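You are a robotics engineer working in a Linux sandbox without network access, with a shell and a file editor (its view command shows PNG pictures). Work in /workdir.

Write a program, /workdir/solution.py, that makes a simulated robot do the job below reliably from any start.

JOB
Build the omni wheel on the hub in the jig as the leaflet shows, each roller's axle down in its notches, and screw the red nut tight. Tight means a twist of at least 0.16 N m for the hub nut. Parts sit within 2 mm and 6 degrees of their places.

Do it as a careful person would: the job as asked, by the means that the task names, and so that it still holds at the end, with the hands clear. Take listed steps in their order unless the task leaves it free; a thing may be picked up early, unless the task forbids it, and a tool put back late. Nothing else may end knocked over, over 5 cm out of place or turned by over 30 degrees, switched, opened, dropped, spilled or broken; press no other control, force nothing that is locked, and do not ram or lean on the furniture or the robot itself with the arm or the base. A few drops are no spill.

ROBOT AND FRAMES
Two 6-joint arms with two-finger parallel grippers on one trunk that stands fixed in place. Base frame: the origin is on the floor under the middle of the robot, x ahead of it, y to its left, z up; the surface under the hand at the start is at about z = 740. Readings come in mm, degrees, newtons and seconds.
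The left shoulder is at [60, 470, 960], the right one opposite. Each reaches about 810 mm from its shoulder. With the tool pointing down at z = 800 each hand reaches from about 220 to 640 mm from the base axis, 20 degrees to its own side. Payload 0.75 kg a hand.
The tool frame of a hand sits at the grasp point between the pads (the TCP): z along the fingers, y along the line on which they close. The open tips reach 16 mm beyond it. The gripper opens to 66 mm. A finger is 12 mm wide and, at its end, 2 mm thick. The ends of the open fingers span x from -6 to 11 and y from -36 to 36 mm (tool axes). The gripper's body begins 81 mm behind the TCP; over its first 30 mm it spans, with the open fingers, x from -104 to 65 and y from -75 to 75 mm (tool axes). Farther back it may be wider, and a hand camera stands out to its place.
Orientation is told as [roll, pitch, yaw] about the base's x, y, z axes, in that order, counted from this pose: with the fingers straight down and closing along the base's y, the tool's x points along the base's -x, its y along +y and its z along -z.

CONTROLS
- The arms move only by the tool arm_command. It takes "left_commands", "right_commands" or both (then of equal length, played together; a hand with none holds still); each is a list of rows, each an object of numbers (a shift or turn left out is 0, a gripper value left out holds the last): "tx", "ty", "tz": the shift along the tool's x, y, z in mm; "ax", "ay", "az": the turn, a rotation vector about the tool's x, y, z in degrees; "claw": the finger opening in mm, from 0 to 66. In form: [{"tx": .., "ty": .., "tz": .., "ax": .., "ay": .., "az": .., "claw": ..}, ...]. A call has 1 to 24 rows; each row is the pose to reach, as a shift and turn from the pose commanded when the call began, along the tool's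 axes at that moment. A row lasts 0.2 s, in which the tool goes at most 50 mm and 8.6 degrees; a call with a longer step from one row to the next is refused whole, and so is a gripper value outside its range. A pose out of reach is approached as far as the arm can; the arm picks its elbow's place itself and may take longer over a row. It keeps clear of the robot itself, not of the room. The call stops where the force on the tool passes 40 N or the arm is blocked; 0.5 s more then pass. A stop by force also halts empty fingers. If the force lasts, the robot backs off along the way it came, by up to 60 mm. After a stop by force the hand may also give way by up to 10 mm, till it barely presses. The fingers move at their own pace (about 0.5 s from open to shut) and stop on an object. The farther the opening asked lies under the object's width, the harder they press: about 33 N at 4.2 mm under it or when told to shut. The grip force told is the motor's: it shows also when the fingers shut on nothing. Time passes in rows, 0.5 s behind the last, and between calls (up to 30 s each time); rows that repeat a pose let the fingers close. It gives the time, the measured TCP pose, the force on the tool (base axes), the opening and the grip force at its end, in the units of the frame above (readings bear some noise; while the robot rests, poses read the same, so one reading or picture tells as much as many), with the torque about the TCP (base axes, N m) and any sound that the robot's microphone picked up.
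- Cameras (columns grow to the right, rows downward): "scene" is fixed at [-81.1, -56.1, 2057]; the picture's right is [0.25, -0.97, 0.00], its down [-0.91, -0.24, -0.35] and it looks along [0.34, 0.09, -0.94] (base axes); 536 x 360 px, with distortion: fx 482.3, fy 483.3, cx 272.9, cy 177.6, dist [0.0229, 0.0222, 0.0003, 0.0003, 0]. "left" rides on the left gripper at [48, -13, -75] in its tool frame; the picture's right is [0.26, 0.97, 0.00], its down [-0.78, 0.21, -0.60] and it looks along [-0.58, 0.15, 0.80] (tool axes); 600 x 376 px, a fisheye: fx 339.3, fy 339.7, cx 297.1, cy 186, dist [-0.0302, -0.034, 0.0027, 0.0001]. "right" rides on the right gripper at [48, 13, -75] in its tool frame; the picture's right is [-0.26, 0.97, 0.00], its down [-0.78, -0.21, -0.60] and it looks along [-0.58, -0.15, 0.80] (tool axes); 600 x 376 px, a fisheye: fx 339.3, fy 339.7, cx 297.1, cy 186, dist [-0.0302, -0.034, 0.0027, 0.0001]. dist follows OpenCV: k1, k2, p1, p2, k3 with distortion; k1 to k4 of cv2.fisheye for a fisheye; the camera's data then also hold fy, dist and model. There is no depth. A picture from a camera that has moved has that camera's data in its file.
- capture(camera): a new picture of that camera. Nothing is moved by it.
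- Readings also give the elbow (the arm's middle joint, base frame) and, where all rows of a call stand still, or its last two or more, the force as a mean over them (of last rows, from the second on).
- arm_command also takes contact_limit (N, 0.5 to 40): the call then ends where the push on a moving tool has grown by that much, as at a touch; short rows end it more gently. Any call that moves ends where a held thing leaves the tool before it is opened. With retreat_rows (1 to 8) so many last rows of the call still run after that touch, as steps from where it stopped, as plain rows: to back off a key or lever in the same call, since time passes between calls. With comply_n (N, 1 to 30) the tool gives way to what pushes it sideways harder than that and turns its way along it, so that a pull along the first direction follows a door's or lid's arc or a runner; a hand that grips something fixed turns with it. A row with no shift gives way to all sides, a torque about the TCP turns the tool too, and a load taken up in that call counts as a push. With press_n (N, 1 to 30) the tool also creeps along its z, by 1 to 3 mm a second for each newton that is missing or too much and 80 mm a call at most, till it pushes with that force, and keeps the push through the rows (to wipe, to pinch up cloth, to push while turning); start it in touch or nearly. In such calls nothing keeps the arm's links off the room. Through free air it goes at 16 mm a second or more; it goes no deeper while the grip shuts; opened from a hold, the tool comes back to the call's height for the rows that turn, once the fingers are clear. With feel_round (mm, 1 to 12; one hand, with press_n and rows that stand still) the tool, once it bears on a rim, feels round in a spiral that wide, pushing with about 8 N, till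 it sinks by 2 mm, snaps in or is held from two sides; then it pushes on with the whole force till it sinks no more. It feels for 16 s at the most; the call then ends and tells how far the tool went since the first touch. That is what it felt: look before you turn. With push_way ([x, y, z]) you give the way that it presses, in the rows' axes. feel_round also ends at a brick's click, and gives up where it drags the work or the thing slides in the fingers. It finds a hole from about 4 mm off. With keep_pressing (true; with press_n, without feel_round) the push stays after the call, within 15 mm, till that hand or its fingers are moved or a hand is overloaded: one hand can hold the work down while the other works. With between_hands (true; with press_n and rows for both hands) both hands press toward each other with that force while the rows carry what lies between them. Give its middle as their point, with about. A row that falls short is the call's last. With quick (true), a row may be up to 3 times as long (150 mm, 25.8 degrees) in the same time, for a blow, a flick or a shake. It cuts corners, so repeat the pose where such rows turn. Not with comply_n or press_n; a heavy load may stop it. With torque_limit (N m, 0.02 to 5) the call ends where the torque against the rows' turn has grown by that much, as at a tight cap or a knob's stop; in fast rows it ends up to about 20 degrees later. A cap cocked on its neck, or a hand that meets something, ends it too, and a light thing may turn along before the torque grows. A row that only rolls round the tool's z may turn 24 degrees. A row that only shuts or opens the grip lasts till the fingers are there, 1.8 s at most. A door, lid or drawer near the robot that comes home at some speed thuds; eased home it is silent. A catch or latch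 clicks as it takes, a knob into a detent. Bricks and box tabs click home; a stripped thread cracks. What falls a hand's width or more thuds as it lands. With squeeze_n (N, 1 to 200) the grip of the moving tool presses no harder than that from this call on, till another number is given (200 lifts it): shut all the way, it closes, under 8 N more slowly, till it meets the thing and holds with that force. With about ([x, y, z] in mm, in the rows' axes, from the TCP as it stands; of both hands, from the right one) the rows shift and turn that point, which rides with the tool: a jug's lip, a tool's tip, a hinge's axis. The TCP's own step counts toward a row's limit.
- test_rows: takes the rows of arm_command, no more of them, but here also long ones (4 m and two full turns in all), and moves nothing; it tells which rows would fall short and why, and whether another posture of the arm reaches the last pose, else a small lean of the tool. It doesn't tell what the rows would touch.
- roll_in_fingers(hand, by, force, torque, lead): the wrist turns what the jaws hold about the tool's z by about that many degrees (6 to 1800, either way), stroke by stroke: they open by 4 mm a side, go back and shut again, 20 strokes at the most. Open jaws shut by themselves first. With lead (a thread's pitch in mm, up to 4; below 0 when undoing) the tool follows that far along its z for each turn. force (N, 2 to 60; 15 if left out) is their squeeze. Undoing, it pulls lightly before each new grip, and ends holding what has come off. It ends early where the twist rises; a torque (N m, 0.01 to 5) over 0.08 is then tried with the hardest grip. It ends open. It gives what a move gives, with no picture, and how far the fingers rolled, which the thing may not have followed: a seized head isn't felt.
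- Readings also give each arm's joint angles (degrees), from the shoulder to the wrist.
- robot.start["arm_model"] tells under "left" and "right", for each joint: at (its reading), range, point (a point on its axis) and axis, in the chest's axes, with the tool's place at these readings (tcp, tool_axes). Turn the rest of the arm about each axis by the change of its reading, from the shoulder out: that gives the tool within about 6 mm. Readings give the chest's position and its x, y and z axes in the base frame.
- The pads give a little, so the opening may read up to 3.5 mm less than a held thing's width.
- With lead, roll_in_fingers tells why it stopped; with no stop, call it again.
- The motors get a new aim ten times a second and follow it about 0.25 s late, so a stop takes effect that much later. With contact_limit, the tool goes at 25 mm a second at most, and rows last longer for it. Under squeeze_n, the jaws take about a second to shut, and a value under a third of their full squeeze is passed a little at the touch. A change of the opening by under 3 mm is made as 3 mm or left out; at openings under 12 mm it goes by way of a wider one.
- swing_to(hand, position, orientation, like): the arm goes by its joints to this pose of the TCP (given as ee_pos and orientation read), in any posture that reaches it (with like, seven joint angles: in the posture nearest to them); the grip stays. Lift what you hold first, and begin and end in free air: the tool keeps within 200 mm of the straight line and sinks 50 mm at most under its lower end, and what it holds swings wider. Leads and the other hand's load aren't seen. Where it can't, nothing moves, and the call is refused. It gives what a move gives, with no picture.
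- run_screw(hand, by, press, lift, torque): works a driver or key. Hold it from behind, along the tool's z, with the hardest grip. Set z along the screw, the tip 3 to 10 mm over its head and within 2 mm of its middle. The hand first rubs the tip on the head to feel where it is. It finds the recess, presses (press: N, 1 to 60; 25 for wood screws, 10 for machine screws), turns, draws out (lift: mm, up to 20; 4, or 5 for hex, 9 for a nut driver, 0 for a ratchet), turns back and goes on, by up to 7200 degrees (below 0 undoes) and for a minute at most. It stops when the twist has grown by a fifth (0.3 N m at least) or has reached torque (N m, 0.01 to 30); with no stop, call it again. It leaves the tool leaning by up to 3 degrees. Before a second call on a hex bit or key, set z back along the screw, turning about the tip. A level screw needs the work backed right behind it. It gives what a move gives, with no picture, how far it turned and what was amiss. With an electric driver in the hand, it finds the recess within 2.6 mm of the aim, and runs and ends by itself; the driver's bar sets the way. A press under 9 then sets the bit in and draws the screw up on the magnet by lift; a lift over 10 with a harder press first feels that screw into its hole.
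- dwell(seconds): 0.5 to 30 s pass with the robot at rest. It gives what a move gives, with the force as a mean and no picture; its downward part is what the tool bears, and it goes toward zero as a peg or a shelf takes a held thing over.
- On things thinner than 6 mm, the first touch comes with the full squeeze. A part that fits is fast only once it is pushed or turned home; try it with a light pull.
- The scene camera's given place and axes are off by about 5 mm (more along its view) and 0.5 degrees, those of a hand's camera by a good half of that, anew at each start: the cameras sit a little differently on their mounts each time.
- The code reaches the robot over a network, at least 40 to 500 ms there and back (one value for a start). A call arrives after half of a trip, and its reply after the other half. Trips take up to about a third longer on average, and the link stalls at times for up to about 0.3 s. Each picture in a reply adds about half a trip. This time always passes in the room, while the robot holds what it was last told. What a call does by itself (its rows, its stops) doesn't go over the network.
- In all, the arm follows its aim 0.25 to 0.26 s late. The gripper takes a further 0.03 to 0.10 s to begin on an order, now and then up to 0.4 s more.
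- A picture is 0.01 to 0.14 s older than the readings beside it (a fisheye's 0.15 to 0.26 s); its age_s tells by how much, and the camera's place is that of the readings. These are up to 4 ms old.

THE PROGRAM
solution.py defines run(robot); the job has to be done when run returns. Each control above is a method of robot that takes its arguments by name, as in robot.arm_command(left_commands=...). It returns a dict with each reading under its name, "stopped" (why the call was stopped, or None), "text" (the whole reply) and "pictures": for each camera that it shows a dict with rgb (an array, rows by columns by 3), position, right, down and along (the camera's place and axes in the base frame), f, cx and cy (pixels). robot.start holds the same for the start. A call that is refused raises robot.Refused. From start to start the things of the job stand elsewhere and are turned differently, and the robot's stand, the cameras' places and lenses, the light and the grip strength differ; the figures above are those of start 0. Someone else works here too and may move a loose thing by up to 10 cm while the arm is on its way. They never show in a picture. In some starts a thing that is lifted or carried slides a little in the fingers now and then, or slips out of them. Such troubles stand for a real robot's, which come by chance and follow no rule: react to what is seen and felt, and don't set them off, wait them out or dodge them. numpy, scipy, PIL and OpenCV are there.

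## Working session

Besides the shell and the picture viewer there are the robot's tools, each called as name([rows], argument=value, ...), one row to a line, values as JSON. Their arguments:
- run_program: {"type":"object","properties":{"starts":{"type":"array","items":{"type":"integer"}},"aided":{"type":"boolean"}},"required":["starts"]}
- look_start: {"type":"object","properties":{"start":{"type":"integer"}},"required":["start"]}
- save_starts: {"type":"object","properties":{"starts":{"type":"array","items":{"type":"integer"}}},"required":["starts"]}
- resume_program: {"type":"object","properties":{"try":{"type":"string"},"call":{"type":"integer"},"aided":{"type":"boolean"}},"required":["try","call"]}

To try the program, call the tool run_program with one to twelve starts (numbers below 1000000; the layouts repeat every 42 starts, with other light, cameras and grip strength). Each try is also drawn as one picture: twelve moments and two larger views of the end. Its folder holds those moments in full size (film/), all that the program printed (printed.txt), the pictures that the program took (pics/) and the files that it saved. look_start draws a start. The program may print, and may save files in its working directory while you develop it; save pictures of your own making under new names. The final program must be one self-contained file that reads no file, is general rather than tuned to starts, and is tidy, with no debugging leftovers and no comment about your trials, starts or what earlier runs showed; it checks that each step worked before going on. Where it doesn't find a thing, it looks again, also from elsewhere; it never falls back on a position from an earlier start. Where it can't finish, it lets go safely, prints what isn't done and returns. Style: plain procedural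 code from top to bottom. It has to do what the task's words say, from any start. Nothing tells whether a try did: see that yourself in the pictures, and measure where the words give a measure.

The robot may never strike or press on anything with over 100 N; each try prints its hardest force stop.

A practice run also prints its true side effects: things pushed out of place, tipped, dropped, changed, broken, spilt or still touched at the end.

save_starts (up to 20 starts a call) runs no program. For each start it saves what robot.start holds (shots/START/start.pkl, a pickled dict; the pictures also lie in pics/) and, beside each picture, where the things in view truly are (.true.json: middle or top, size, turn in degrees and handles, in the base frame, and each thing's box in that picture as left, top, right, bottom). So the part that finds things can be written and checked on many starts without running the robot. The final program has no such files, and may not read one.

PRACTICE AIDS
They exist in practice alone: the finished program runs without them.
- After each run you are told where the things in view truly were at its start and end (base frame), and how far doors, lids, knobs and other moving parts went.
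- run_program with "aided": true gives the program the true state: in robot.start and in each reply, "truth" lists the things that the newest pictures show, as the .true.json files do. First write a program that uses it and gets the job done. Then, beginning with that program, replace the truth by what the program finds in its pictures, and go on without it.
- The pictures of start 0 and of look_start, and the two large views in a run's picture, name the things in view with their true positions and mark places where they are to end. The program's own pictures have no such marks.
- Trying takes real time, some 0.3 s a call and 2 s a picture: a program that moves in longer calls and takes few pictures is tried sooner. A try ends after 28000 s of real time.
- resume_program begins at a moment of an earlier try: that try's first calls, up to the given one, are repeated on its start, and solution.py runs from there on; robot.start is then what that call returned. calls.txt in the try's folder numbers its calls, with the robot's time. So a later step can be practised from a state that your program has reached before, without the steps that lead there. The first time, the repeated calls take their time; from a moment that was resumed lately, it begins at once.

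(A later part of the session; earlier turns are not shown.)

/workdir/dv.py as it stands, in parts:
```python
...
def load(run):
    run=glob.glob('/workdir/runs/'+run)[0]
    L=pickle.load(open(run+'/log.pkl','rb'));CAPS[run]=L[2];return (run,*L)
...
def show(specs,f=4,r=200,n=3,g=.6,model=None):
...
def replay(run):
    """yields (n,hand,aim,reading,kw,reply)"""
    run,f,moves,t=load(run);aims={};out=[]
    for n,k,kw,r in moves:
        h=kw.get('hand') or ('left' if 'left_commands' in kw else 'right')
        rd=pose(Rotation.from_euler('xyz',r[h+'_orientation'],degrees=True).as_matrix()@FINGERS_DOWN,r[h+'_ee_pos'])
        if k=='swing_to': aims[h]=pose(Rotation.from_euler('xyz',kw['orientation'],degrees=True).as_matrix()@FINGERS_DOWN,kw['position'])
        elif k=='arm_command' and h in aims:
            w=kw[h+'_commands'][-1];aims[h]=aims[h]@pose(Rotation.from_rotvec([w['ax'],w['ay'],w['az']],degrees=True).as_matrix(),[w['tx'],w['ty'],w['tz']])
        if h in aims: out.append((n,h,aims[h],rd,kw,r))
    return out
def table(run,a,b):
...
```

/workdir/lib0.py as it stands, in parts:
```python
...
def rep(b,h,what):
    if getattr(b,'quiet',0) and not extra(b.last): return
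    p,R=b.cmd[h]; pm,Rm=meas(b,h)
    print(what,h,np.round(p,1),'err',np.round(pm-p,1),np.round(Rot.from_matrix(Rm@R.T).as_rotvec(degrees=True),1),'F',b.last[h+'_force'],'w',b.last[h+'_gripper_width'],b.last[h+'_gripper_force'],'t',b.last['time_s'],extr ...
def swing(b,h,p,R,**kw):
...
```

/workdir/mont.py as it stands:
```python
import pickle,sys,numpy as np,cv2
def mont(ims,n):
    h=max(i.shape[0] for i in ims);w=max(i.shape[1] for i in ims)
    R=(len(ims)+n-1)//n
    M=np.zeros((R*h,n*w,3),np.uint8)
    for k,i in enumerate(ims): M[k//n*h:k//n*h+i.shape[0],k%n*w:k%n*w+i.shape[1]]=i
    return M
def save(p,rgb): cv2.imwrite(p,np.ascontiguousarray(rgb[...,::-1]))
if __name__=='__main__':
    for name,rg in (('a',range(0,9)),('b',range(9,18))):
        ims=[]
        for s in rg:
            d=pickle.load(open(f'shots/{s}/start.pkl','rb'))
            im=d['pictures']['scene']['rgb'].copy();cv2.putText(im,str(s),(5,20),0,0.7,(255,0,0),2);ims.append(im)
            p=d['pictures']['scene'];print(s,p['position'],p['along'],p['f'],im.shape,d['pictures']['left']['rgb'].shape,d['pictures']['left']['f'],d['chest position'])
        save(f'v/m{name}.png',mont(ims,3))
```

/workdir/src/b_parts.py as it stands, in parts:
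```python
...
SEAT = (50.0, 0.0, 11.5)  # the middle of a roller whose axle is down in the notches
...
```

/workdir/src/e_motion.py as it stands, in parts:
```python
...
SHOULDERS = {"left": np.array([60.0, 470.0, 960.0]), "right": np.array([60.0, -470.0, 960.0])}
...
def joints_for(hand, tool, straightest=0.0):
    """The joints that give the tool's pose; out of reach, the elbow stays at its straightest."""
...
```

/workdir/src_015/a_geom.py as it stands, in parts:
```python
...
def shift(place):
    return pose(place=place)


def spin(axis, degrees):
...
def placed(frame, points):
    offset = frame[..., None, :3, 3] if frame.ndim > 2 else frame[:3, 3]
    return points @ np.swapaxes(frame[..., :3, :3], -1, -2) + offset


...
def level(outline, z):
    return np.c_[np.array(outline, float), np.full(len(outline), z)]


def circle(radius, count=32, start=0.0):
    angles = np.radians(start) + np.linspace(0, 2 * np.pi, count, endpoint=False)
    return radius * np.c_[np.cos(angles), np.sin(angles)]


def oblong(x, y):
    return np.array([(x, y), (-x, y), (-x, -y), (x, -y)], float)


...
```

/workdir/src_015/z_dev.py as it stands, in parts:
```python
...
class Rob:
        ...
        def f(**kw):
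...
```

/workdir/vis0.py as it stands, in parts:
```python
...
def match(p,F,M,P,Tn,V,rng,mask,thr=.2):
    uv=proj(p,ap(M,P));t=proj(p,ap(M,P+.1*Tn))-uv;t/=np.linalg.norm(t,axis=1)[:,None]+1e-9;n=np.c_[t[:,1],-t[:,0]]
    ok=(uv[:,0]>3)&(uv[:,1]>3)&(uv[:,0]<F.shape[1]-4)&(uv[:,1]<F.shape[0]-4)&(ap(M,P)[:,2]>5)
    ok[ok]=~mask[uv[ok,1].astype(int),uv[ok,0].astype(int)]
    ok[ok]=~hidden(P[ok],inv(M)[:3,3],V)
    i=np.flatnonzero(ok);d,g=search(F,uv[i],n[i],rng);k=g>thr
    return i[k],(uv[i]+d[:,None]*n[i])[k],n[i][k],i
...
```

```bash
cd /workdir && cat > e19.py <<'E'
from dv import *
rows=[]
for r in sorted(glob.glob('runs/02[12]*')):
    run,fits,moves,truth=load(r[5:])
    hub=[t for n in sorted(truth) if truth[n] for t in truth[n] if t['name']=='wheel hub'][0]['centre']
    off=np.array(hub[:2])-[F for F in fits if F['model']=='hub'][0]['guess'][:2,3]
    for F in fits:
        if F['doubt'][0]!=15 or F['model']=='hub' or F['guess'][2,3]>765: continue
        T=truth[F['pic'][0]] or []
        nm={'roller':'rubber roller','nut':'hub nut'}.get(F['model'],F['model'])
        c=np.array([t['centre'][:2] for t in T if t['name']==nm and t['centre'][2]<770]).reshape(-1,2)
        d=norm(c-F['pose'][:2,3]-off,axis=1).min() if len(c) else 999
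        first=[f for f in fits if f['pic']==F['pic']][0] is F
        rows.append((run[-10:],F['pic'][0],F['model'],first,d,F['count'],F['share'],F['pose'][2,3]-F['guess'][2,3]))
for m in ('roller','nut','star plate','notched plate'):
  for first in (True,False):
    for lab,sel in (('true',lambda r:r[4]<22),('false',lambda r:r[4]>=22)):
        A=np.array([r[4:] for r in rows if r[2]==m and r[3]==first and sel(r)])
        if len(A): print(m,first,lab,len(A),'share',np.percentile(A[:,2],[0,2,5,10,25,50,90,100]),'dz',np.percentile(A[:,3],[0,5,50,95,100]).round(1))
for r in rows:
    if r[2]=='roller' and r[4]<22 and (r[6]<0.75 or abs(r[7])>7) and r[3]: print(r[:2],np.array(r[4:]))
E
python3 e19.py
```

```text
roller True true 259 share [0.39 0.79 0.9  0.92 0.97 1.   1.   1.  ] dz [-8.9 -2.4 -0.1  4.  14.2]
roller True false 65 share [0.   0.1  0.28 0.31 0.5  0.56 0.69 0.9 ] dz [-27.9 -22.9  -4.4  11.9  16.8]
roller False true 21 share [0.   0.   0.   0.   0.   0.72 1.   1.  ] dz [-21.2  -3.6   0.    1.    1.7]
roller False false 13 share [0.   0.   0.   0.   0.   0.   0.68 0.72] dz [-16.7 -16.3   0.   16.   16. ]
nut True true 21 share [0.8  0.81 0.82 0.82 0.84 0.87 0.91 0.93] dz [-4.  -3.4 -0.3  1.4  1.6]
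nut True false 3 share [0.27 0.27 0.27 0.27 0.28 0.29 0.35 0.37] dz [-13.1 -13.  -12.4 -10.   -9.8]
nut False true 6 share [0.   0.   0.   0.   0.   0.2  0.96 0.97] dz [-16.  -15.5  -4.    0.    0. ]
nut False false 11 share [0.   0.   0.   0.   0.26 0.3  0.33 0.36] dz [-34.3 -25.7   0.   23.1  26. ]
star plate True true 21 share [0.77 0.77 0.78 0.84 0.85 0.91 0.94 0.95] dz [-2.3 -1.7  0.1  5.1 11. ]
notched plate True true 24 share [0.88 0.89 0.89 0.89 0.9  0.92 0.94 0.94] dz [-2.  -1.8  0.2  2.7  3.6]
('021_start1', 449) [ 9.69 24.    0.39  9.15]
('022_start1', 448) [ 9.7  26.    0.42 14.16]
('022_start4', 159) [ 4.78 62.    1.    7.62]
('022_start6', 437) [ 4.73 61.    0.98 -8.87]
```

```bash
cd /workdir && python3 - <<'E'
from dv import *
import glob
ims=[]
for r in ('022_start4','022_start9'):
    ps=sorted(glob.glob('runs/%s/pics/*scene.png'%r));im=cv2.imread(ps[-1])[...,::-1]
    ims.append(cv2.resize(im,None,fx=1.6,fy=1.6,interpolation=cv2.INTER_CUBIC))
save('v/a.png',mont(ims,1))
E
```

```text
(no output)
```

View /workdir/v/a.png

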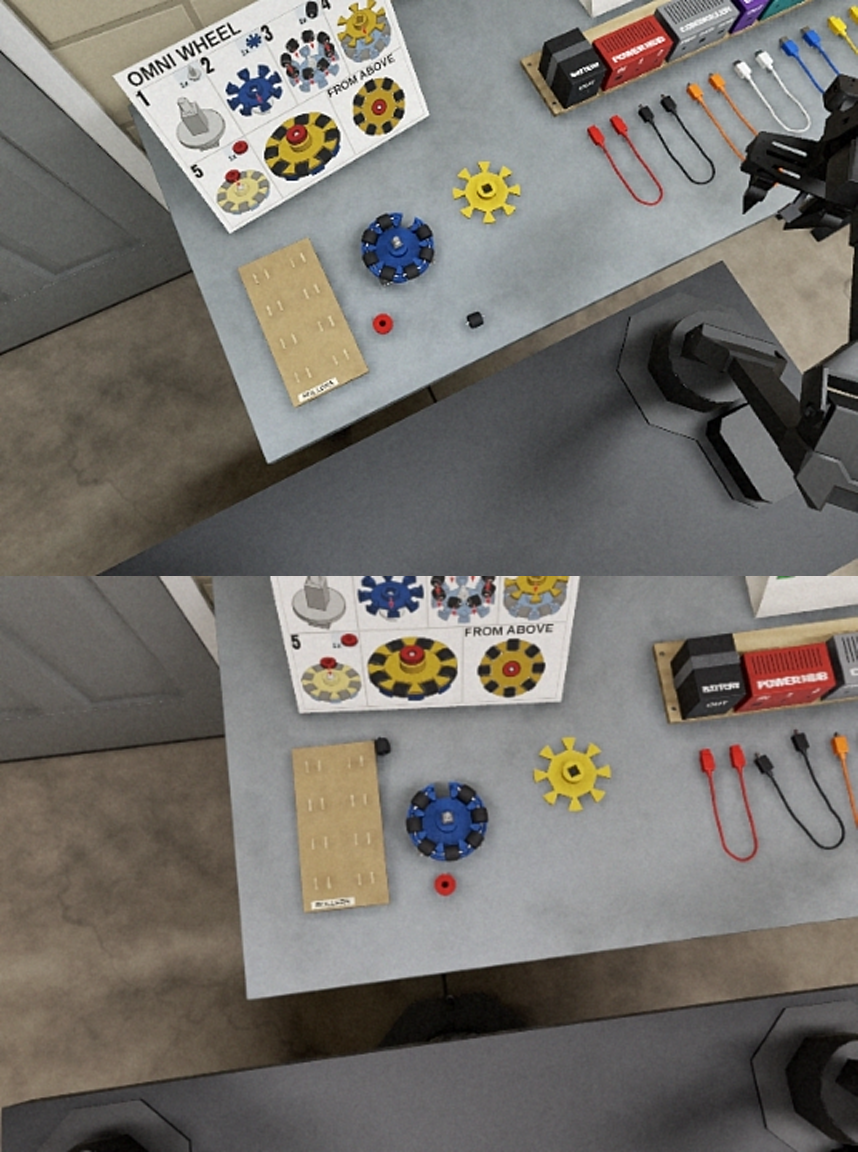

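```bash
cd /workdir && cat > e20.py <<'E'
from dv import *
import re
for r in sorted(glob.glob('runs/'+sys.argv[1])):
    run,fits,moves,truth=load(r[5:])
    L=open(r+'/log.txt').read().split('\n')
    for i,l in enumerate(L):
        m=re.match(r'\s*(\d+).* glide (\w+) .* 2 -> ([-\d.]+)',l)
        if not m or (float(m[3])<6 and len(sys.argv)<3): continue
        j=i
        while 'line_up' not in L[j]: j-=1
        n0=int(L[j].split()[0]);n1=int(m[1]);out=[]
        k=j
        while 'travel' not in L[k]: k-=1
        jn=L[k].split(' j ')[1].split(']')[0]
        for n in range(n0,n1+1):
            P=[F for F in fits if F['pic'][0]==n and F['model']=='notched plate'];R=[F for F in fits if F['pic'][0]==n and F['model']=='roller']
            if not P or not R: continue
            pl=P[0]['guess'];ro=R[-1]['pose']
            S=pl@spin('z',np.arange(0,360,45))@shift(SEAT);s=min(S,key=lambda s:norm((s-ro)[:3,3]))
            e=inv(s)@ro
            if 9<e[2,3]<19: out.append('(%.1f %.1f %.1f|%.0f,%.0f|%.2f)'%(*e[:3,3],*np.degrees(e[[0,2],1])*np.sign(e[1,1]),R[-1]['share']))
        print(r[-6:],n1,m[3],jn.split()[2] if jn[1]==' ' or True else '',' '.join(out[:4]))
E
python3 e20.py '022*'; python3 - <<'E'
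import pickle
f,m,t=pickle.load(open('/workdir/runs/022_start9/log.pkl','rb'))
for n,k,kw,r in m:
    if n in (671,674): print([l for l in r['text'].split('\n') if not l.startswith(('left_','right_','chest'))])
E
```

```text
start1 206 12.5 39. (0.5 0.1 16.6|-0,-1|0.63) (0.2 0.6 13.5|0,-0|0.63) (-0.8 2.3 13.6|0,0|0.61) (-1.6 1.9 13.4|2,1|0.66)
start1 311 13.0 31. (-0.7 -2.5 16.8|-0,-1|0.77) (-0.1 0.8 16.0|-0,-1|0.79) (-0.1 0.7 15.0|-0,-1|0.76) (0.4 1.9 13.8|-0,0|0.66)
start1 482 12.1 39. (0.1 -0.3 16.4|1,-1|0.65) (-1.0 1.2 15.8|0,-1|0.61) (-1.8 2.0 14.6|0,-1|0.58) (-2.5 1.6 14.3|0,0|0.61)
start1 502 9.9 36. (-0.8 -0.6 18.9|1,2|0.60) (-1.2 -0.2 16.6|0,3|0.63) (-1.4 0.1 14.2|0,3|0.60) (-1.6 0.3 13.3|0,4|0.60)
start1 526 10.4 36. (-0.4 0.3 18.1|1,9|0.68) (-1.4 1.5 17.8|1,9|0.66) (-1.6 1.7 17.7|1,10|0.61) (-0.3 0.4 14.0|1,9|0.73)
start2 197 11.6 40. (1.0 -0.9 13.4|1,-0|0.44) (-0.6 -7.1 14.0|1,-1|0.36)
start2 215 13.2 40. (-0.2 -7.9 13.7|0,0|0.31) (-2.4 2.9 18.8|-2,-2|0.37)
start2 235 12.7 40. (0.4 -0.0 16.5|0,0|0.45) (-0.7 -1.2 16.5|0,-0|0.50) (-1.2 -1.7 14.7|0,-0|0.52) (-1.5 -1.2 14.3|-0,-1|0.45)
start2 285 12.4 38. (1.4 0.8 17.8|0,0|0.53) (1.9 1.0 13.1|-0,0|0.56) (0.1 -0.5 16.2|0,0|0.52) (0.2 -0.3 14.5|-0,1|0.55)
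start2 305 11.7 35. (-0.0 2.0 17.5|-0,-1|0.55) (-0.1 0.7 15.8|-0,-1|0.53) (-0.4 -0.9 15.5|-0,-2|0.50) (-1.3 -2.5 13.8|-1,-2|0.48)
start3 153 12.8 39. (1.2 0.1 17.2|-0,1|0.60) (0.8 -0.5 14.7|-0,1|0.60) (-0.1 -1.0 13.3|-0,0|0.60) (-0.9 -0.7 13.2|-3,-1|0.63)
start3 375 12.7 41. (0.2 0.3 17.5|0,1|0.67) (0.2 0.2 16.2|0,1|0.72) (0.3 -0.3 13.4|0,1|0.66) (0.8 -0.7 13.2|-1,1|0.70)
start4 404 13.1 80. (-1.9 1.7 18.1|-0,1|0.71) (-0.8 1.7 15.9|-0,1|0.73) (1.9 -0.2 13.0|-0,1|0.73) (1.6 -1.3 13.0|-1,1|0.62)
start6 475 6.8 48. (-0.4 -2.2 16.7|0,-1|0.47) (-0.6 -0.1 15.9|-0,-0|0.53) (-0.7 -0.8 15.4|-0,-0|0.44) (-0.6 0.3 10.3|-0,-1|0.67)
start6 497 12.1 50. (0.4 -3.4 17.6|-0,0|0.47) (0.4 0.3 16.0|-0,1|0.52) (0.4 0.3 14.8|-0,-0|0.53) (0.3 1.0 12.7|-0,-0|0.52)
start9 394 13.8 35. (-0.2 -0.8 16.9|-0,-0|0.69) (-0.1 0.1 15.7|-0,0|0.74) (0.1 1.3 14.0|-0,0|0.68) (-0.1 1.3 13.7|1,1|0.69)
start9 412 13.5 36. (0.3 0.8 16.7|-1,2|0.66) (0.3 0.7 13.8|-1,1|0.74) (-0.2 0.7 13.2|-0,2|0.73) (-0.4 0.3 13.0|-0,3|0.74)
['time_s: 796.2', "left hand out of reach, approached as far as the arm can: row 2 (row 2: the arm would meet the robot's body; short by 6.0 mm and 0.0 degrees)", "left joints allow a turn about the tool's z of: [0.0, -250.0]", 'stops so far: 14, the hardest at 61 N']
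['time_s: 797.8', "left hand out of reach, approached as far as the arm can: row 1 (row 1: the arm would meet the robot's body; short by 5.0 mm and 0.0 degrees)", "left joints allow a turn about the tool's z of: [0.0, -250.0]", 'stops so far: 14, the hardest at 61 N']
```

```bash
cd /workdir && python3 - <<'E'
from dv import *
table('022_start1',188,206)
table('022_start1',468,482)
table('022_start3',360,375)
E
```

```text
left [-55.48  63.02  41.39   9.13  62.92  13.04]
190 6 dAim [  6.6 -10.2  -2.2] dRd [  8.3 -11.4  -1.5] dja [ 0.    1.63 -2.31 -1.56] djr [-0.01  2.04 -3.27 -1.08] off [0.02 0.7  0.5  0.36] Fz 1.9
192 4 dAim [-3.1 -1.  -7. ] dRd [-2.7 -0.2 -5.9] dja [-0.3   0.31  0.73 -0.86] djr [-0.2  -0.03  1.23 -1.21] off [0.12 0.35 1.   0.01] Fz 2.1
194 1 dAim [-0.8 -2.1 -4. ] dRd [-0.2 -0.8 -5. ] dja [-0.18  0.66 -0.5  -0.13] djr [-0.07  0.72 -0.47 -0.02] off [0.23 0.42 1.03 0.11] Fz 0.9
196 1 dAim [ 0.5 -1.1 -4. ] dRd [ 0.1 -1.6 -4.1] dja [-0.02  0.64 -0.48 -0.16] djr [-0.08  0.71 -0.59 -0.11] off [0.17 0.48 0.92 0.17] Fz 2.0
198 1 dAim [ 0.2  0.  -3. ] dRd [ 0.2 -0.3 -3.2] dja [ 0.02  0.24  0.11 -0.35] djr [-0.01  0.55 -0.49  0.16] off [0.14 0.79 0.31 0.68] Fz 3.3
200 1 dAim [ 0.1  0.3 -3. ] dRd [ 0.9 -2.   0.3] dja [ 0.02  0.17  0.25 -0.42] djr [-0.02 -0.05  0.16 -0.83] off [0.09 0.57 0.22 0.28] Fz 3.2
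202 1 dAim [ 1.4  2.2 -3. ] dRd [-0.1 -1.  -1.3] dja [ 0.24 -0.07  0.73 -0.69] djr [-0.02  0.03  0.25 -0.6 ] off [-0.16  0.67 -0.26  0.36] Fz 5.4
204 1 dAim [-0.6  0.7 -3. ] dRd [-0.3 -0.5 -1.6] dja [-0.01 -0.03  0.64 -0.61] djr [-0.08  0.02  0.33 -0.53] off [-0.23  0.71 -0.57  0.44] Fz 8.3
206 1 dAim [0.  0.  5.3] dRd [-0.2  0.4 -0.2] dja [ 0.   -0.41 -0.24  0.65] djr [ 0.03 -0.07  0.15 -0.04] off [-0.2   1.06 -0.18 -0.24] Fz 4.1
right [41.8  64.99 38.57  2.09 71.36 42.02]
470 1 dAim [ 1.   0.7 -4. ] dRd [ 1.   0.8 -4.2] dja [-0.02  0.62 -0.43 -0.19] djr [-0.03  0.75 -0.64 -0.03] off [0.09 0.72 0.33 0.55] Fz 2.3
472 1 dAim [ 0.4  0.2 -3.9] dRd [ 0.4  0.3 -4.1] dja [-0.01  0.4  -0.01 -0.39] djr [ 0.02  0.51 -0.21 -0.24] off [0.13 0.84 0.13 0.7 ] Fz 2.4
474 1 dAim [ 0.1  0.1 -3. ] dRd [ 1.4  1.  -0.6] dja [-0.01  0.25  0.1  -0.35] djr [-0.03  0.13 -0.1  -0.44] off [ 0.11  0.71 -0.07  0.6 ] Fz 3.2
476 1 dAim [-0.5 -0.4 -3. ] dRd [ 0.9  0.7 -1.3] dja [-0.    0.03  0.52 -0.56] djr [-0.03  0.08  0.12 -0.55] off [ 0.07  0.76 -0.48  0.6 ] Fz 3.9
478 1 dAim [-0.7 -0.6 -3. ] dRd [ 0.4 -0.9 -2.7] dja [ 0.   -0.04  0.67 -0.63] djr [-0.07  0.04  0.46 -0.57] off [ 0.01  0.84 -0.69  0.66] Fz 5.9
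480 1 dAim [ 0.2 -1.6 -3. ] dRd [-0.7 -0.4 -1.8] dja [-0.13 -0.02  0.64 -0.61] djr [-0.01 -0.15  0.66 -0.57] off [ 0.13  0.71 -0.67  0.7 ] Fz 7.9
482 1 dAim [0.  0.  5.8] dRd [-1.  -0.8 -0.8] dja [ 0.   -0.44 -0.29  0.73] djr [ 0.01 -0.03  0.19  0.12] off [ 0.14  1.12 -0.18  0.09] Fz 1.9
left [-40.8   63.96  40.78  -2.08  59.5    1.73]
363 1 dAim [ 0.9 -0.8 -4. ] dRd [-0.1 -0.4 -5. ] dja [-0.01  0.62 -0.41 -0.21] djr [-0.04  0.59 -0.21 -0.19] off [-0.04  0.56  0.41  0.74] Fz 2.9
365 1 dAim [ 0.8 -0.8 -4. ] dRd [ 1.1 -0.9 -4.3] dja [-0.01  0.6  -0.39 -0.22] djr [ 0.01  0.73 -0.57 -0.15] off [-0.02  0.68  0.22  0.81] Fz 3.1
367 1 dAim [ 0.1 -0.2 -1. ] dRd [ 0.1 -0.2 -1.2] dja [-0.01  0.13 -0.07 -0.07] djr [-0.02  0.23 -0.24  0.1 ] off [-0.02  0.78  0.05  0.98] Fz 3.0
369 1 dAim [-0.  -0.1 -3. ] dRd [ 0.7 -0.3 -2.9] dja [-0.01  0.24  0.13 -0.37] djr [ 0.02  0.34 -0.08 -0.36] off [ 0.01  0.89 -0.16  0.98] Fz 3.0
371 1 dAim [-0.2  0.  -3. ] dRd [ 1.2 -1.2  0.2] dja [-0.01  0.19  0.23 -0.42] djr [-0.01  0.03  0.   -0.53] off [ 0.01  0.73 -0.39  0.87] Fz 4.5
373 1 dAim [-1.1 -0.8 -3. ] dRd [ 0.3 -0.2 -0.3] dja [-0.14  0.14  0.31 -0.46] djr [ 0.    0.04  0.   -0.14] off [ 0.15  0.62 -0.7   1.19] Fz 9.1
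375 1 dAim [-0.   0.   5.9] dRd [ 0.2  0.5 -0.6] dja [-0.   -0.45 -0.28  0.73] djr [ 0.05 -0.    0.12 -0.12] off [ 0.2   1.07 -0.29  0.33] Fz 2.3
```

```bash
cd /workdir && cat > e21.py <<'E'
from dv import *
rows=[]
for ri,r in enumerate(sorted(glob.glob('runs/02[12]*'))):
    last={}
    for n,h,aim,rd,kw,rep in replay(r[5:]):
        ja,jr=joints_for(h,aim),joints_for(h,rd);F=rep[h+'_force'][2]
        if h in last and len(kw.get(h+'_commands',[]))==1 and 'claw' not in kw[h+'_commands'][0] and not rep['stopped']:
            a0,r0,t0,F0,n0=last[h]
            rows.append(np.r_[ri,h=='left',n,rep['time_s']-t0,F,F0,a0,r0,ja,jr,norm((rd[:3,3]-SHOULDERS[h])[:2]),rd[2,3],rep[h+'_gripper_force']])
        last[h]=ja,jr,rep['time_s'],F,n
A=np.array(rows);np.save('v/nudges.npy',A);print(A.shape)
A=A[(A[:,4]<4.5)&(A[:,5]<4.5)]
a0,r0,a1,r1=A[:,6:12],A[:,12:18],A[:,18:24],A[:,24:30]
ims=[]
cols=[(255,0,0),(0,160,0),(0,0,255),(200,120,0),(160,0,160),(0,160,160),(0,0,0),(120,120,120)]
for j in range(6):
    im=np.full((400,400,3),255,np.uint8);s=80
    for k in range(-2,3):
        cv2.line(im,(200+k*s,0),(200+k*s,400),(200,200,200) if k else (0,0,0));cv2.line(im,(0,200+k*s),(400,200+k*s),(200,200,200) if k else (0,0,0))
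    for x,y,ri in zip(a1[:,j]-r0[:,j],r1[:,j]-r0[:,j],A[:,0]): cv2.circle(im,(int(200+x*s),int(200-y*s)),1,cols[int(ri)],-1)
    cv2.putText(im,'j%d move vs aim-reading'%j,(5,15),0,.5,(0,0,0),1);ims.append(im)
save('v/a.png',mont(ims,3))
E
python3 e21.py
```

```text
(2818, 33)
```

View /workdir/v/a.png

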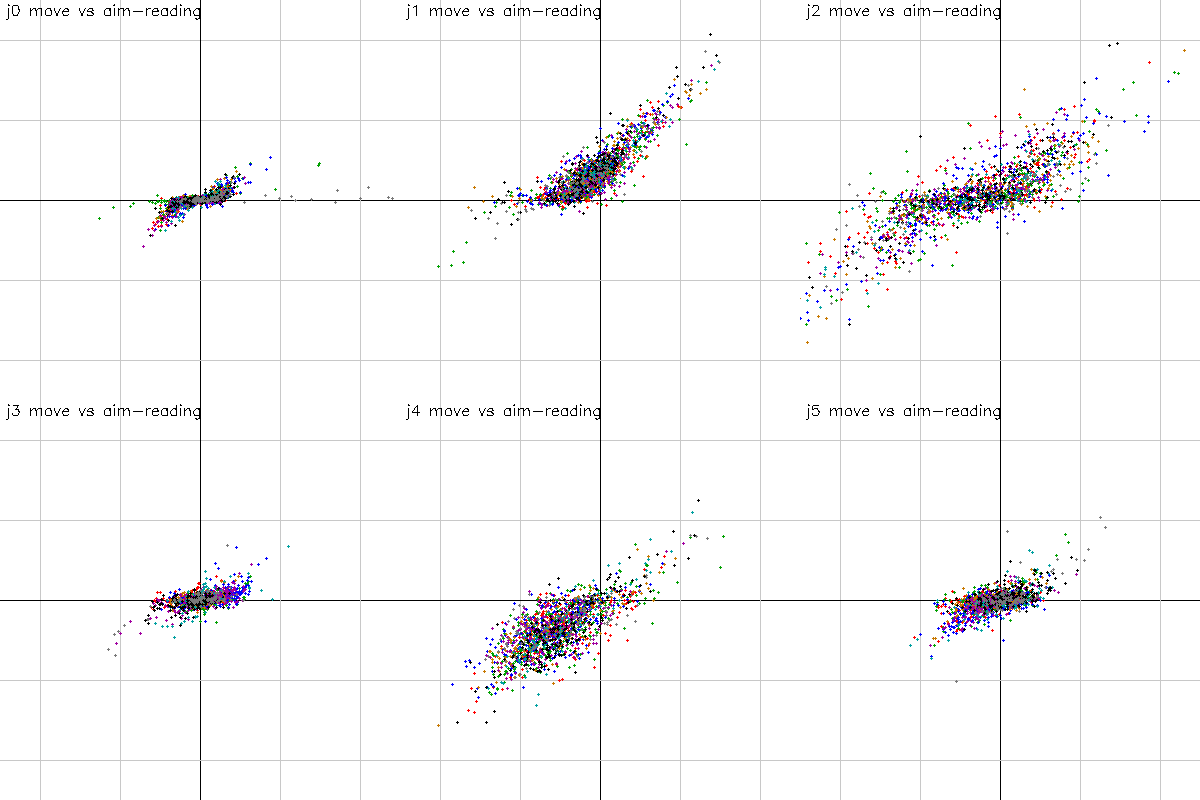

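```bash
cd /workdir && python3 - <<'E'
from dv import *
run,fits,_,_=load('022_start2')
print([(F['pic'][0],F['count'],round(F['share'],2)) for F in fits if F['model']=='roller' and 175<F['pic'][0]<240])
run,fits,_,_=load('022_start6')
print([(F['pic'][0],F['count'],round(F['share'],2)) for F in fits if F['model']=='roller' and 450<F['pic'][0]<480])
ks=[F['pic'][0] for F in load('022_start2')[1] if F['model']=='roller' and 175<F['pic'][0]<200]
ks=sorted(set(ks))
show([('022_start2',ks[0]),('022_start2',ks[2]),('022_start2',ks[-4]),('021_start0',442),('022_start6',466),('022_start1',199)],f=3,r=190,n=3)
E
```

```text
[(179, 45, 0.73), (182, 38, 0.61), (184, 37, 0.6), (186, 36, 0.58), (188, 35, 0.56), (190, 29, 0.47), (190, 17, 0.35), (192, 27, 0.44), (192, 27, 0.44), (194, 30, 0.48), (194, 18, 0.37), (196, 30, 0.48), (196, 20, 0.36), (200, 40, 0.65), (202, 35, 0.56), (204, 23, 0.39), (204, 22, 0.39), (206, 28, 0.45), (206, 17, 0.35), (208, 29, 0.47), (208, 19, 0.31), (210, 31, 0.5), (210, 17, 0.35), (212, 27, 0.44), (212, 22, 0.35), (214, 30, 0.48), (214, 18, 0.37), (218, 38, 0.61), (220, 25, 0.4), (220, 25, 0.4), (222, 33, 0.53), (224, 23, 0.38), (224, 24, 0.42), (226, 30, 0.48), (226, 28, 0.45), (228, 30, 0.48), (228, 31, 0.5), (230, 31, 0.5), (230, 32, 0.52), (232, 27, 0.44), (232, 28, 0.45), (234, 29, 0.47), (234, 28, 0.45)]
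[(452, 45, 0.73), (454, 40, 0.65), (456, 36, 0.58), (458, 35, 0.56), (460, 29, 0.47), (460, 29, 0.47), (462, 33, 0.53), (464, 26, 0.42), (464, 27, 0.44), (466, 41, 0.67), (468, 35, 0.6), (470, 24, 0.45), (470, 25, 0.49), (472, 26, 0.51), (474, 26, 0.53), (478, 37, 0.6)]
```

View /workdir/v/a.png

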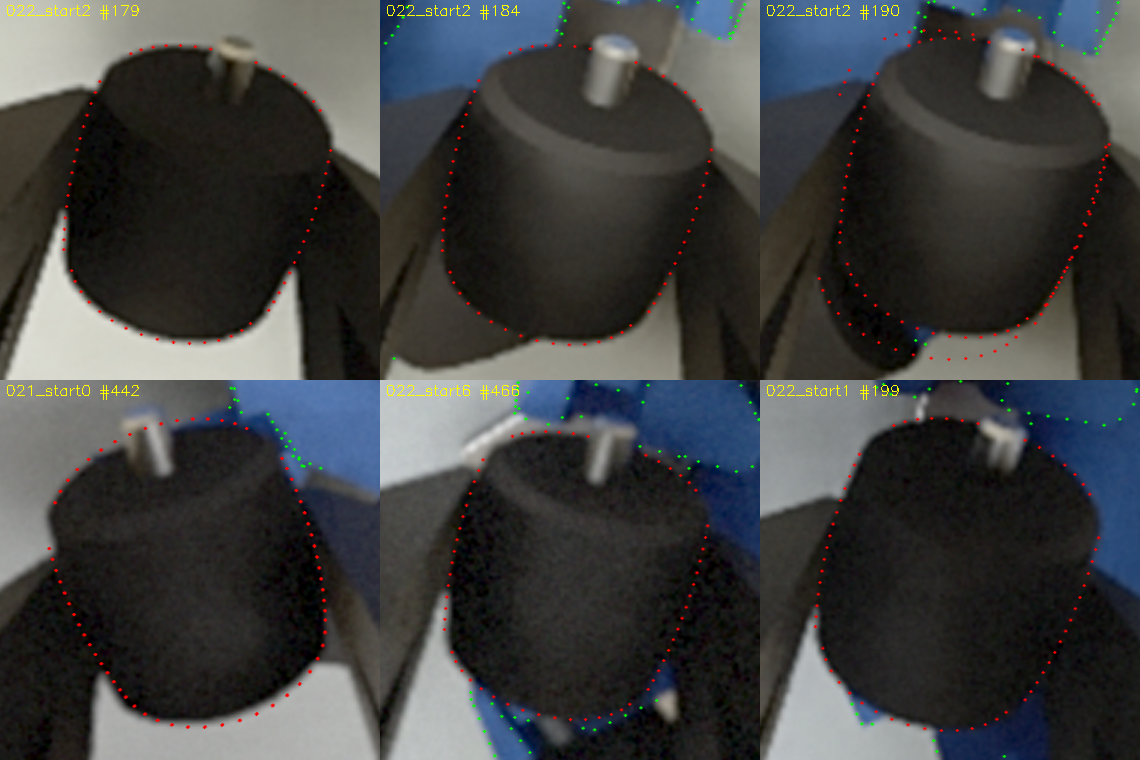

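```bash
cd /workdir && awk '($1>=612 && $1<=668)||($1>=958 && $1<=1002)' runs/022_start1/log.txt | cut -c1-150 | grep -v "travel"; awk '($1>=572 && $1<=596)' runs/022_start3/log.txt | cut -c1-150| grep -v "travel"
```

```text
 612   770   nudge [ 0.   0.  -3.5] got [ 1.3  1.6 -0.3] F 3.4 off 
 613   771   nudge [-0.  -0.  -3.5] got [ 0.6 -1.1 -4.7] F 3.4 off 
 614   772   nudge [-0.   0.  -3.5] got [ 0.1  0.1 -2.3] F 4.5 off 
 615   773   nudge [-0.   0.  -3.5] got [ 0.2  0.3 -2.5] F 4.2 off 
 616   774   nudge [-0.   0.  -3.5] got [-0.1  0.1 -3. ] F 4.6 off 
 617   775   nudge [-0.   0.  -2.6] got [ 0.1  0.1 -1.9] F 7.3 off 
 618   776   nudge [0.  0.  5.4] got [-0.1 -0.1  0. ] F 3.4 off 
 618   776  glide right [490.1 -19.7 786.4] [-0. -0. -1.] 0.5 -> 1.2
 618   776  let_go right
 619   778   set_claw right 52.3 -> None
 620   780   move_straight right [ 0.  0. 32.] -> True
 620   780  plate_is_down right star plate[490. -20. 786.]
 622   782   fit star plate #622 396 0.83 d [0.3 0.6 1.6] own [0.3 0.6 1.6] rot [ 0.1 -0.1 -0.1]
 622   782   fit hub top #622 13 0.81 d [-0.  -0.  -1.6] own [ 0.   0.  -1.6] rot [0. 0. 0.]
 624   784   fit star plate #624 384 0.90 d [-0.3  0.1  0.1] own [-0.3  0.1  0.1] rot [ 0.1 -0.   0. ]
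 624   784   fit hub top #624 14 0.88 d [-0.  -0.  -1.5] own [ 0.   0.  -1.5] rot [0. 0. 0.]
 624   784  -> False
 624   784  press_plate right plan(right 0.5 g101 <[490.1 -19.7 786.4] y0.2 t0.1>)
 626   788    nudge [-0.3  1.8 -3.5] got [-1.2  2.6 -3.1] F 1.2 off 
 627   789    nudge [ 0.5  0.4 -3.5] got [ 0.   0.3 -1.6] F 2.7 off 
 628   790    nudge [ 0.5  0.2 -3.5] got [-0.2 -0.4 -5.4] F 1.7 off 
 629   791    nudge [ 0.6  0.4 -3.5] got [ 0.7  0.9 -2.6] F 1.5 off 
 630   792    nudge [ 0.2 -0.1 -3.5] got [ 0.4  0.5 -4.2] F 2.5 off 
 631   793    nudge [-0.  -0.4 -3.5] got [ 1.6  1.2 -0.4] F 3.8 off 
 632   794    nudge [-0.7 -0.8 -3.5] got [ 0.  -0.9 -3.4] F 3.9 off 
 633   795    nudge [-1.  -0.5 -3.5] got [-1.1 -1.3 -4.9] F 2.5 off 
 634   796    nudge [-0.4  0.2 -3.5] got [ 0.4  0.2 -1.8] F 3.4 off 
 635   797    nudge [-0.6  0.  -3.5] got [-0.1  0.  -3.2] F 5.3 off 
 636   798    nudge [-0.6  0.  -3.5] got [ 0.2  0.1 -0.4] F 11.3 off 
 637   799    nudge [-0.7 -0.1 -3.5] got [ 0.  -0.1 -0.1] F 13.7 off 
 638   800    nudge [-0.8 -0.  -3.5] got [0.1 0.  0. ] F 15.9 off 
 639   801    nudge [ 0.   0.  14.4] got [-0.9 -0.6  0.7] F 1.2 off 
 639   801   glide right [490.1 -19.7 795.2] [-0. -0. -1.] -12 -> -4.1
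 640   803   move_straight right [ 0.  0. 32.] -> True
 640   803  plate_is_down right star plate[490. -20. 786.]
 642   805   fit star plate #642 353 0.89 d [-0.2 -0.6  0. ] own [-0.2 -0.6  0. ] rot [-0.1 -0.  -0.2]
 642   805   fit hub top #642 14 0.88 d [-0.  -0.  -0.5] own [ 0.   0.  -0.5] rot [-0. -0.  0.]
 642   805  -> True
 642   805 -> True
 642   805 === checkpoint 11
 642   805 locate nut
 642   805  examine nut[ 384. -244.  740.] 50
 644   809   fit nut #644 102 0.82 d [-2.1 -0.9 -1.2] own [-2.1 -0.9 -1.2] rot [-0.3 -0.2 -0. ]
 644   809  -> True
 644   809 -> nut[ 382. -245.  740.]
 644   809 plan_move nut[ 382. -245.  740.] [.] -> plan(right 0.5 g5 <[490.1 -19.7 802.4] y0.2 t0.1>)
 644   809 take nut[ 382. -245.  740.] plan(right 0.5 g5 <[490.1 -19.7 802.4] y0.2 t0.1>)
 647   815  fit nut #647 116 0.91 d [ 0.5 -0.2  0.8] own [-0.3 -0.5  0.8] rot [ 0.2  2.  -0. ]
 649   817  fit nut #649 110 0.87 d [-0.2  0.5 -0.3] own [ 0.5  0.1 -0.3] rot [ 0.2 -0.4 -0. ]
 650   819   nudge [ 0.7  3.  -5.4] got [ 1.2  1.7 -5.4] F 4.0 off 
 651   820   nudge [-0.2  3.  -5.3] got [ 0.5  4.  -5.1] F 3.3 off 
 652   821   nudge [-0.7  1.7 -5.7] got [-0.5  1.3 -6. ] F 3.7 off 
 653   822   nudge [-0.5  1.2 -3. ] got [-0.4  1.3 -1.9] F 3.7 off 
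 654   823   nudge [-0.2  0.1 -1. ] got [ 0.5  0.8 -1. ] F 4.3 off 
 654   823  glide right [ 382.3 -244.5  745.7] [-0.1  0.3 -1. ] 8 -> 7.9
 655   824   nudge [-0.4  0.7 -2.9] got [-0.8  1.  -2.6] F 4.4 off 
 656   825   nudge [-0.2  0.7 -2.9] got [ 0.4  0.1 -2.2] F 4.8 off 
 657   826   nudge [-0.4  0.7 -2.5] got [ 0.1  0.2 -1.8] F 4.1 off 
 658   827   nudge [-0.3  0.3 -0.8] got [-0.4  0.5 -1.4] F 3.9 off 
 658   827  glide right [ 382.3 -244.5  745.7] [-0.1  0.3 -1. ] 0.3 -> -0.3
 659   829  set_claw right 0 -> None
 660   831   !! arm_command stopped in row 5 (right hand): the held thing left the tool; the commanded pose is now the measured one []
 661   832  move_straight right [ 0.  0. 25.] -> False
 661   832 -> False
 661   832 locate nut
 661   832  examine nut[ 538. -440.  740.] 50
 664   837   fit nut #664 47 0.37 d [ 11.8  -4.3 -13.1] own [ 11.8  -4.3 -13.1] rot [-0.6  3.2 -0. ]
 664   837  -> False
 664   837  survey
 667   844  examine nut[ 384. -246.  740.] 75
 959  1345   set_claw right 50 -> None
 960  1347   move_straight right [ 0.  0. 20.] -> True
 960  1347  turn_nut right .. -> True
 962  1350   fit star plate #962 229 0.90 d [-0.3 -0.   0. ] own [-0.3  0.   0. ] rot [-0.1  0.   0.6]
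 962  1350   fit nut #962 99 0.79 d [ 0.   0.1 -0.1] own [ 0.   0.1 -0.1] rot [-0.1 -0.  -0. ]
 962  1350  sight_nut right nut[490. -20. 803.] <[490.1 -19.7 802.4] y0.2 t0.1> -> True
 963  1351   nudge [ 1.4 -0.3 -4. ] got [ 1.6 -1.1 -5.9] F 1.6 off 
 964  1352   nudge [ 0.4  0.4 -4. ] got [ 0.8  0.  -4.4] F 1.9 off 
 965  1353   nudge [-0.   0.4 -4. ] got [ 1.9  1.  -0.5] F 4.7 off 
 966  1354   nudge [-1.3 -0.2 -4. ] got [-0.2 -0.4 -3.9] F 4.3 off 
 967  1355   nudge [-1.   0.1 -2. ] got [-0.4 -0.2 -2.3] F 3.0 off 
 967  1355  glide right [490.1 -19.7 808.7] [-0. -0. -1.] 0.5 -> 0.2
 968  1356   set_claw right 0 -> None
 970  1363   !! arm_command stopped in row 4 (right hand): the held thing left the tool; the commanded pose is now the measured one []
 972  1366   set_claw right 50 -> None
 973  1368   move_straight right [ 0.  0. 20.] -> True
 973  1368  turn_nut right .. -> False
 976  1375   fit star plate #976 242 0.93 d [0.8 0.1 0. ] own [0.8 0.1 0. ] rot [ 0.  -0.   1.5]
 976  1375   fit nut #976 103 0.82 d [-0.1  0.1  0.1] own [-0.1  0.1  0.1] rot [-0.4 -0.  -0. ]
 976  1375  sight_nut right nut[490. -20. 803.] <[490.1 -19.7 802.4] y0.2 t0.1> -> True
 977  1377   nudge [ 1.1 -0.9 -4. ] got [ 2.8 -2.7 -5.4] F 3.3 off 
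 978  1378   nudge [-0.5  0.7 -4. ] got [ 0.9 -0.1 -2.6] F 3.4 off 
 979  1379   nudge [-1.1  0.7 -4. ] got [-1.7  0.8 -4.3] F 5.1 off 
 980  1380   nudge [-0.1  0.3 -4. ] got [-0.1  0.  -3.8] F 4.1 off 
 981  1381   nudge [-0.   0.3 -2.9] got [-1.  -0.8 -5.8] F 3.0 off 
 981  1381  glide right [490.1 -19.7 808.7] [-0. -0. -1.] 0.5 -> -2.4
 982  1382   set_claw right 0 -> None
 983  1384   !! arm_command stopped in row 6 (right hand): the torque grew by the amount asked; the commanded pose is now the measured one []
 985  1388   set_claw right 50 -> None
 986  1389   move_straight right [ 0.  0. 20.] -> True
 986  1389  turn_nut right .. -> True
 988  1392   fit star plate #988 230 0.92 d [-1.3 -0.1 -0.5] own [-1.3 -0.1 -0.5] rot [0.1 0.1 0.3]
 988  1392   fit nut #988 101 0.79 d [ 0.2  0.1 -0.1] own [ 0.2  0.1 -0.1] rot [-0.2  0.1 -0. ]
 988  1392  sight_nut right nut[490. -20. 803.] <[490.1 -19.7 802.4] y0.2 t0.1> -> True
 989  1394   nudge [ 0.8 -1.8 -4. ] got [ 3.1 -4.3 -3.7] F 2.6 off 
 990  1394   nudge [-1.1  0.8 -4. ] got [ 0.6  0.  -3.1] F 3.7 off 
 991  1396   nudge [-1.5  0.8 -4. ] got [-1.8  0.8 -4.1] F 4.0 off 
 992  1396   nudge [-0.4  0.3 -4. ] got [-0.2 -0.2 -3.1] F 3.8 off 
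 993  1398   nudge [-0.3  0.4 -3.6] got [-1.1  0.2 -5.4] F 3.2 off 
 993  1398  glide right [490.1 -19.7 808.7] [-0. -0. -1.] 0.5 -> -1.3
 994  1399   set_claw right 0 -> None
 995  1401   !! arm_command stopped in row 5 (right hand): the torque grew by the amount asked; the commanded pose is now the measured one []
 997  1404   set_claw right 50 -> None
 998  1406   move_straight right [ 0.  0. 20.] -> True
 998  1406  turn_nut right .. -> True
1000  1408   fit star plate #1000 250 0.94 d [ 0.3  0.1 -0.2] own [ 0.3  0.1 -0.2] rot [ 0.1 -0.1 -0.1]
1000  1408   fit nut #1000 104 0.83 d [-0.1  0.1  0.1] own [-0.1  0.1  0.1] rot [-0.4 -0.2  0. ]
1000  1408  sight_nut right nut[490. -20. 803.] <[490.1 -19.7 802.4] y0.2 t0.1> -> True
1000  1408 -> True
1000  1408 === checkpoint 12
1002  1417 === checkpoint 13
 572   634   nudge [ 0.3 -1.7 -5.8] got [ 0.1 -1.3 -6.7] F 3.9 off 
 573   635   nudge [ 0.3 -1.7 -5.8] got [-0.4 -1.8 -4.8] F 3.5 off 
 574   635   nudge [ 0.5 -0.7 -3.1] got [ 0.4 -0.7 -3.5] F 4.5 off 
 574   635  glide left [454.7 334.1 745.3] [ 0.  -0.2 -1. ] 8 -> 7.6
 575   636   nudge [ 0.2 -0.6 -2.9] got [ 0.1 -0.2 -3. ] F 5.9 off 
 576   637   nudge [ 0.1 -0.7 -2.9] got [ 0.3 -0.9 -3. ] F 4.8 off 
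 577   638   nudge [ 0.1 -0.2 -1.2] got [ 0.3 -0.2 -0.8] F 5.2 off 
 577   638  glide left [454.7 334.1 745.3] [ 0.  -0.2 -1. ] 0.3 -> 0.7
 578   640  set_claw left 0 -> None
 579   642   !! arm_command stopped in row 5 (left hand): the held thing left the tool; the commanded pose is now the measured one []
 580   643  move_straight left [ 0.  0. 25.] -> False
 580   643 -> False
 580   643 locate nut
 580   643  examine nut[ 530. -376.  740.] 50
 585   655   fit nut #585 37 0.29 d [ 9.5  0.6 -9.8] own [ 9.5  0.6 -9.8] rot [ 1.3 -2.6  0. ]
 585   655  -> False
 585   655  survey
 588   661  examine nut[ 530. -424.  740.] 75
 591   667   fit nut #591 34 0.27 d [  9.1   4.  -12.4] own [  9.1   4.  -12.4] rot [ 1.4 -3.5 -0. ]
 591   667  -> False
 591   667  survey
 594   672  examine nut[454. 332. 740.] 50
```

```bash
cd /workdir && head -c 1200 body.py; python3 - <<'E'
from dv import *
# wrist positions reached near the trunk
W=[]
for r in sorted(glob.glob('runs/02[12]*')):
    for n,h,aim,rd,kw,rep in replay(r[5:]):
        w=placed(rd,np.array([0,0,-200.]));b=placed(rd,level(oblong(84,75)+(-20,0),-81))
        W.append((*w,b[:,0].min(),'robot\'s body' in rep['text'],*rd[:3,3]))
W=np.array(W);W=W[abs(W[:,1])<300];print(W[np.argsort(W[:,0])[:60:3]].round())
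print(W[W[:,4]>0].round())
E
```

```text
def rows_q(b,h,Q,**kw):
    p0,Rc=b.cmd[h];rows=[]
    for q in Q:
        p,R=fk(h,q);rows.append(dict(zip(('tx','ty','tz','ax','ay','az'),map(float,np.r_[Rc.T@(p-p0),Rot.from_matrix(Rc.T@R).as_rotvec(degrees=True)]))))
    b.last=b.robot.arm_command(**{h+'_commands':rows},**kw);b.cmd[h]=(p,R)
    if extra(b.last): print(extra(b.last))
    return b.last
def run(robot):
    b=init(robot); b.quiet=1; out=[]
    try:
        swing(b,'left',[300,400,1000],rpy(0,0,0)); swing(b,'right',[300,-400,1000],rpy(0,0,0))
        h='right';p=np.array([480,-30,930.]);R=lean(h,p,45,mn=20,lim=585);go(b,h,np.add(p,[0,0,40]),lean(h,p,45,mn=30,lim=592));go(b,h,p,R);q=ik(h,p,R)
        def rec(tag,r): out.append(dict(tag=tag,q=q.copy(),r={k:v for k,v in r.items() if k.startswith(h) or k in('time_s','stopped')},x=extra(r)))
        I=np.eye(6)
        for tag,d,n in [('sh+',I[1]*.1,1),('el+',I[2]*.12,1),('wp+',I[4]*.12,1),('wp-',I[4]*-.12,1),('el-',I[2]*-.12,1),('fr+',I[3]*.12,1),('all',np.array([0,.12,.12,0,.12,0]),1),('all4',np.array([0,.12,.12,0,.12,0]),4),('down',np.array([0,.1,0,0,-.1,0]),1),('rad',np.array([0,-.15,.3,0,-.15,0]),1)]:
            for k in range(12):
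                q0=q;q=q+d;rec(ta[[ 198.  -20.  988.  152.    0.  289.  -12.  810.]
 [ 211.  -16.  974.  164.    1.  302.   -6.  796.]
 [ 211.  -17.  973.  164.    0.  302.   -7.  796.]
 [ 211.   34.  928.  194.    0.  320.    1.  763.]
 [ 212.   31.  927.  195.    0.  322.   -2.  763.]
 [ 213.   30.  958.  196.    0.  323.   -4.  795.]
 [ 221. -119.  996.  202.    0.  300. -123.  812.]
 [ 242. -114.  971.  226.    0.  325. -120.  789.]
 [ 244.  -68.  971.  122.    0.  253.  -72.  771.]
 [ 245.  -67.  978.  122.    0.  254.  -71.  778.]
 [ 246.  -68.  989.  124.    0.  255.  -72.  789.]
 [ 248.  -97. 1022.  160.    0.  258.  -81.  823.]
 [ 250.  152.  977.  203.    0.  322.  138.  791.]
 [ 251. -113.  954.  236.    0.  334. -118.  772.]
 [ 254. -112.  950.  239.    0.  337. -117.  768.]
 [ 256.  152.  966.  208.    0.  327.  138.  780.]
 [ 261.  150.  957.  214.    0.  333.  136.  771.]
 [ 263.  150.  952.  216.    0.  335.  136.  766.]
 [ 264.  150.  950.  217.    0.  336.  136.  764.]
 [ 265.  150.  974.  219.    0.  338.  135.  788.]]
[[211. -16. 975. 164.   1. 302.  -7. 797.]
 [211. -16. 974. 164.   1. 302.  -6. 796.]
 [211. -17. 973. 164.   1. 302.  -7. 796.]]
```

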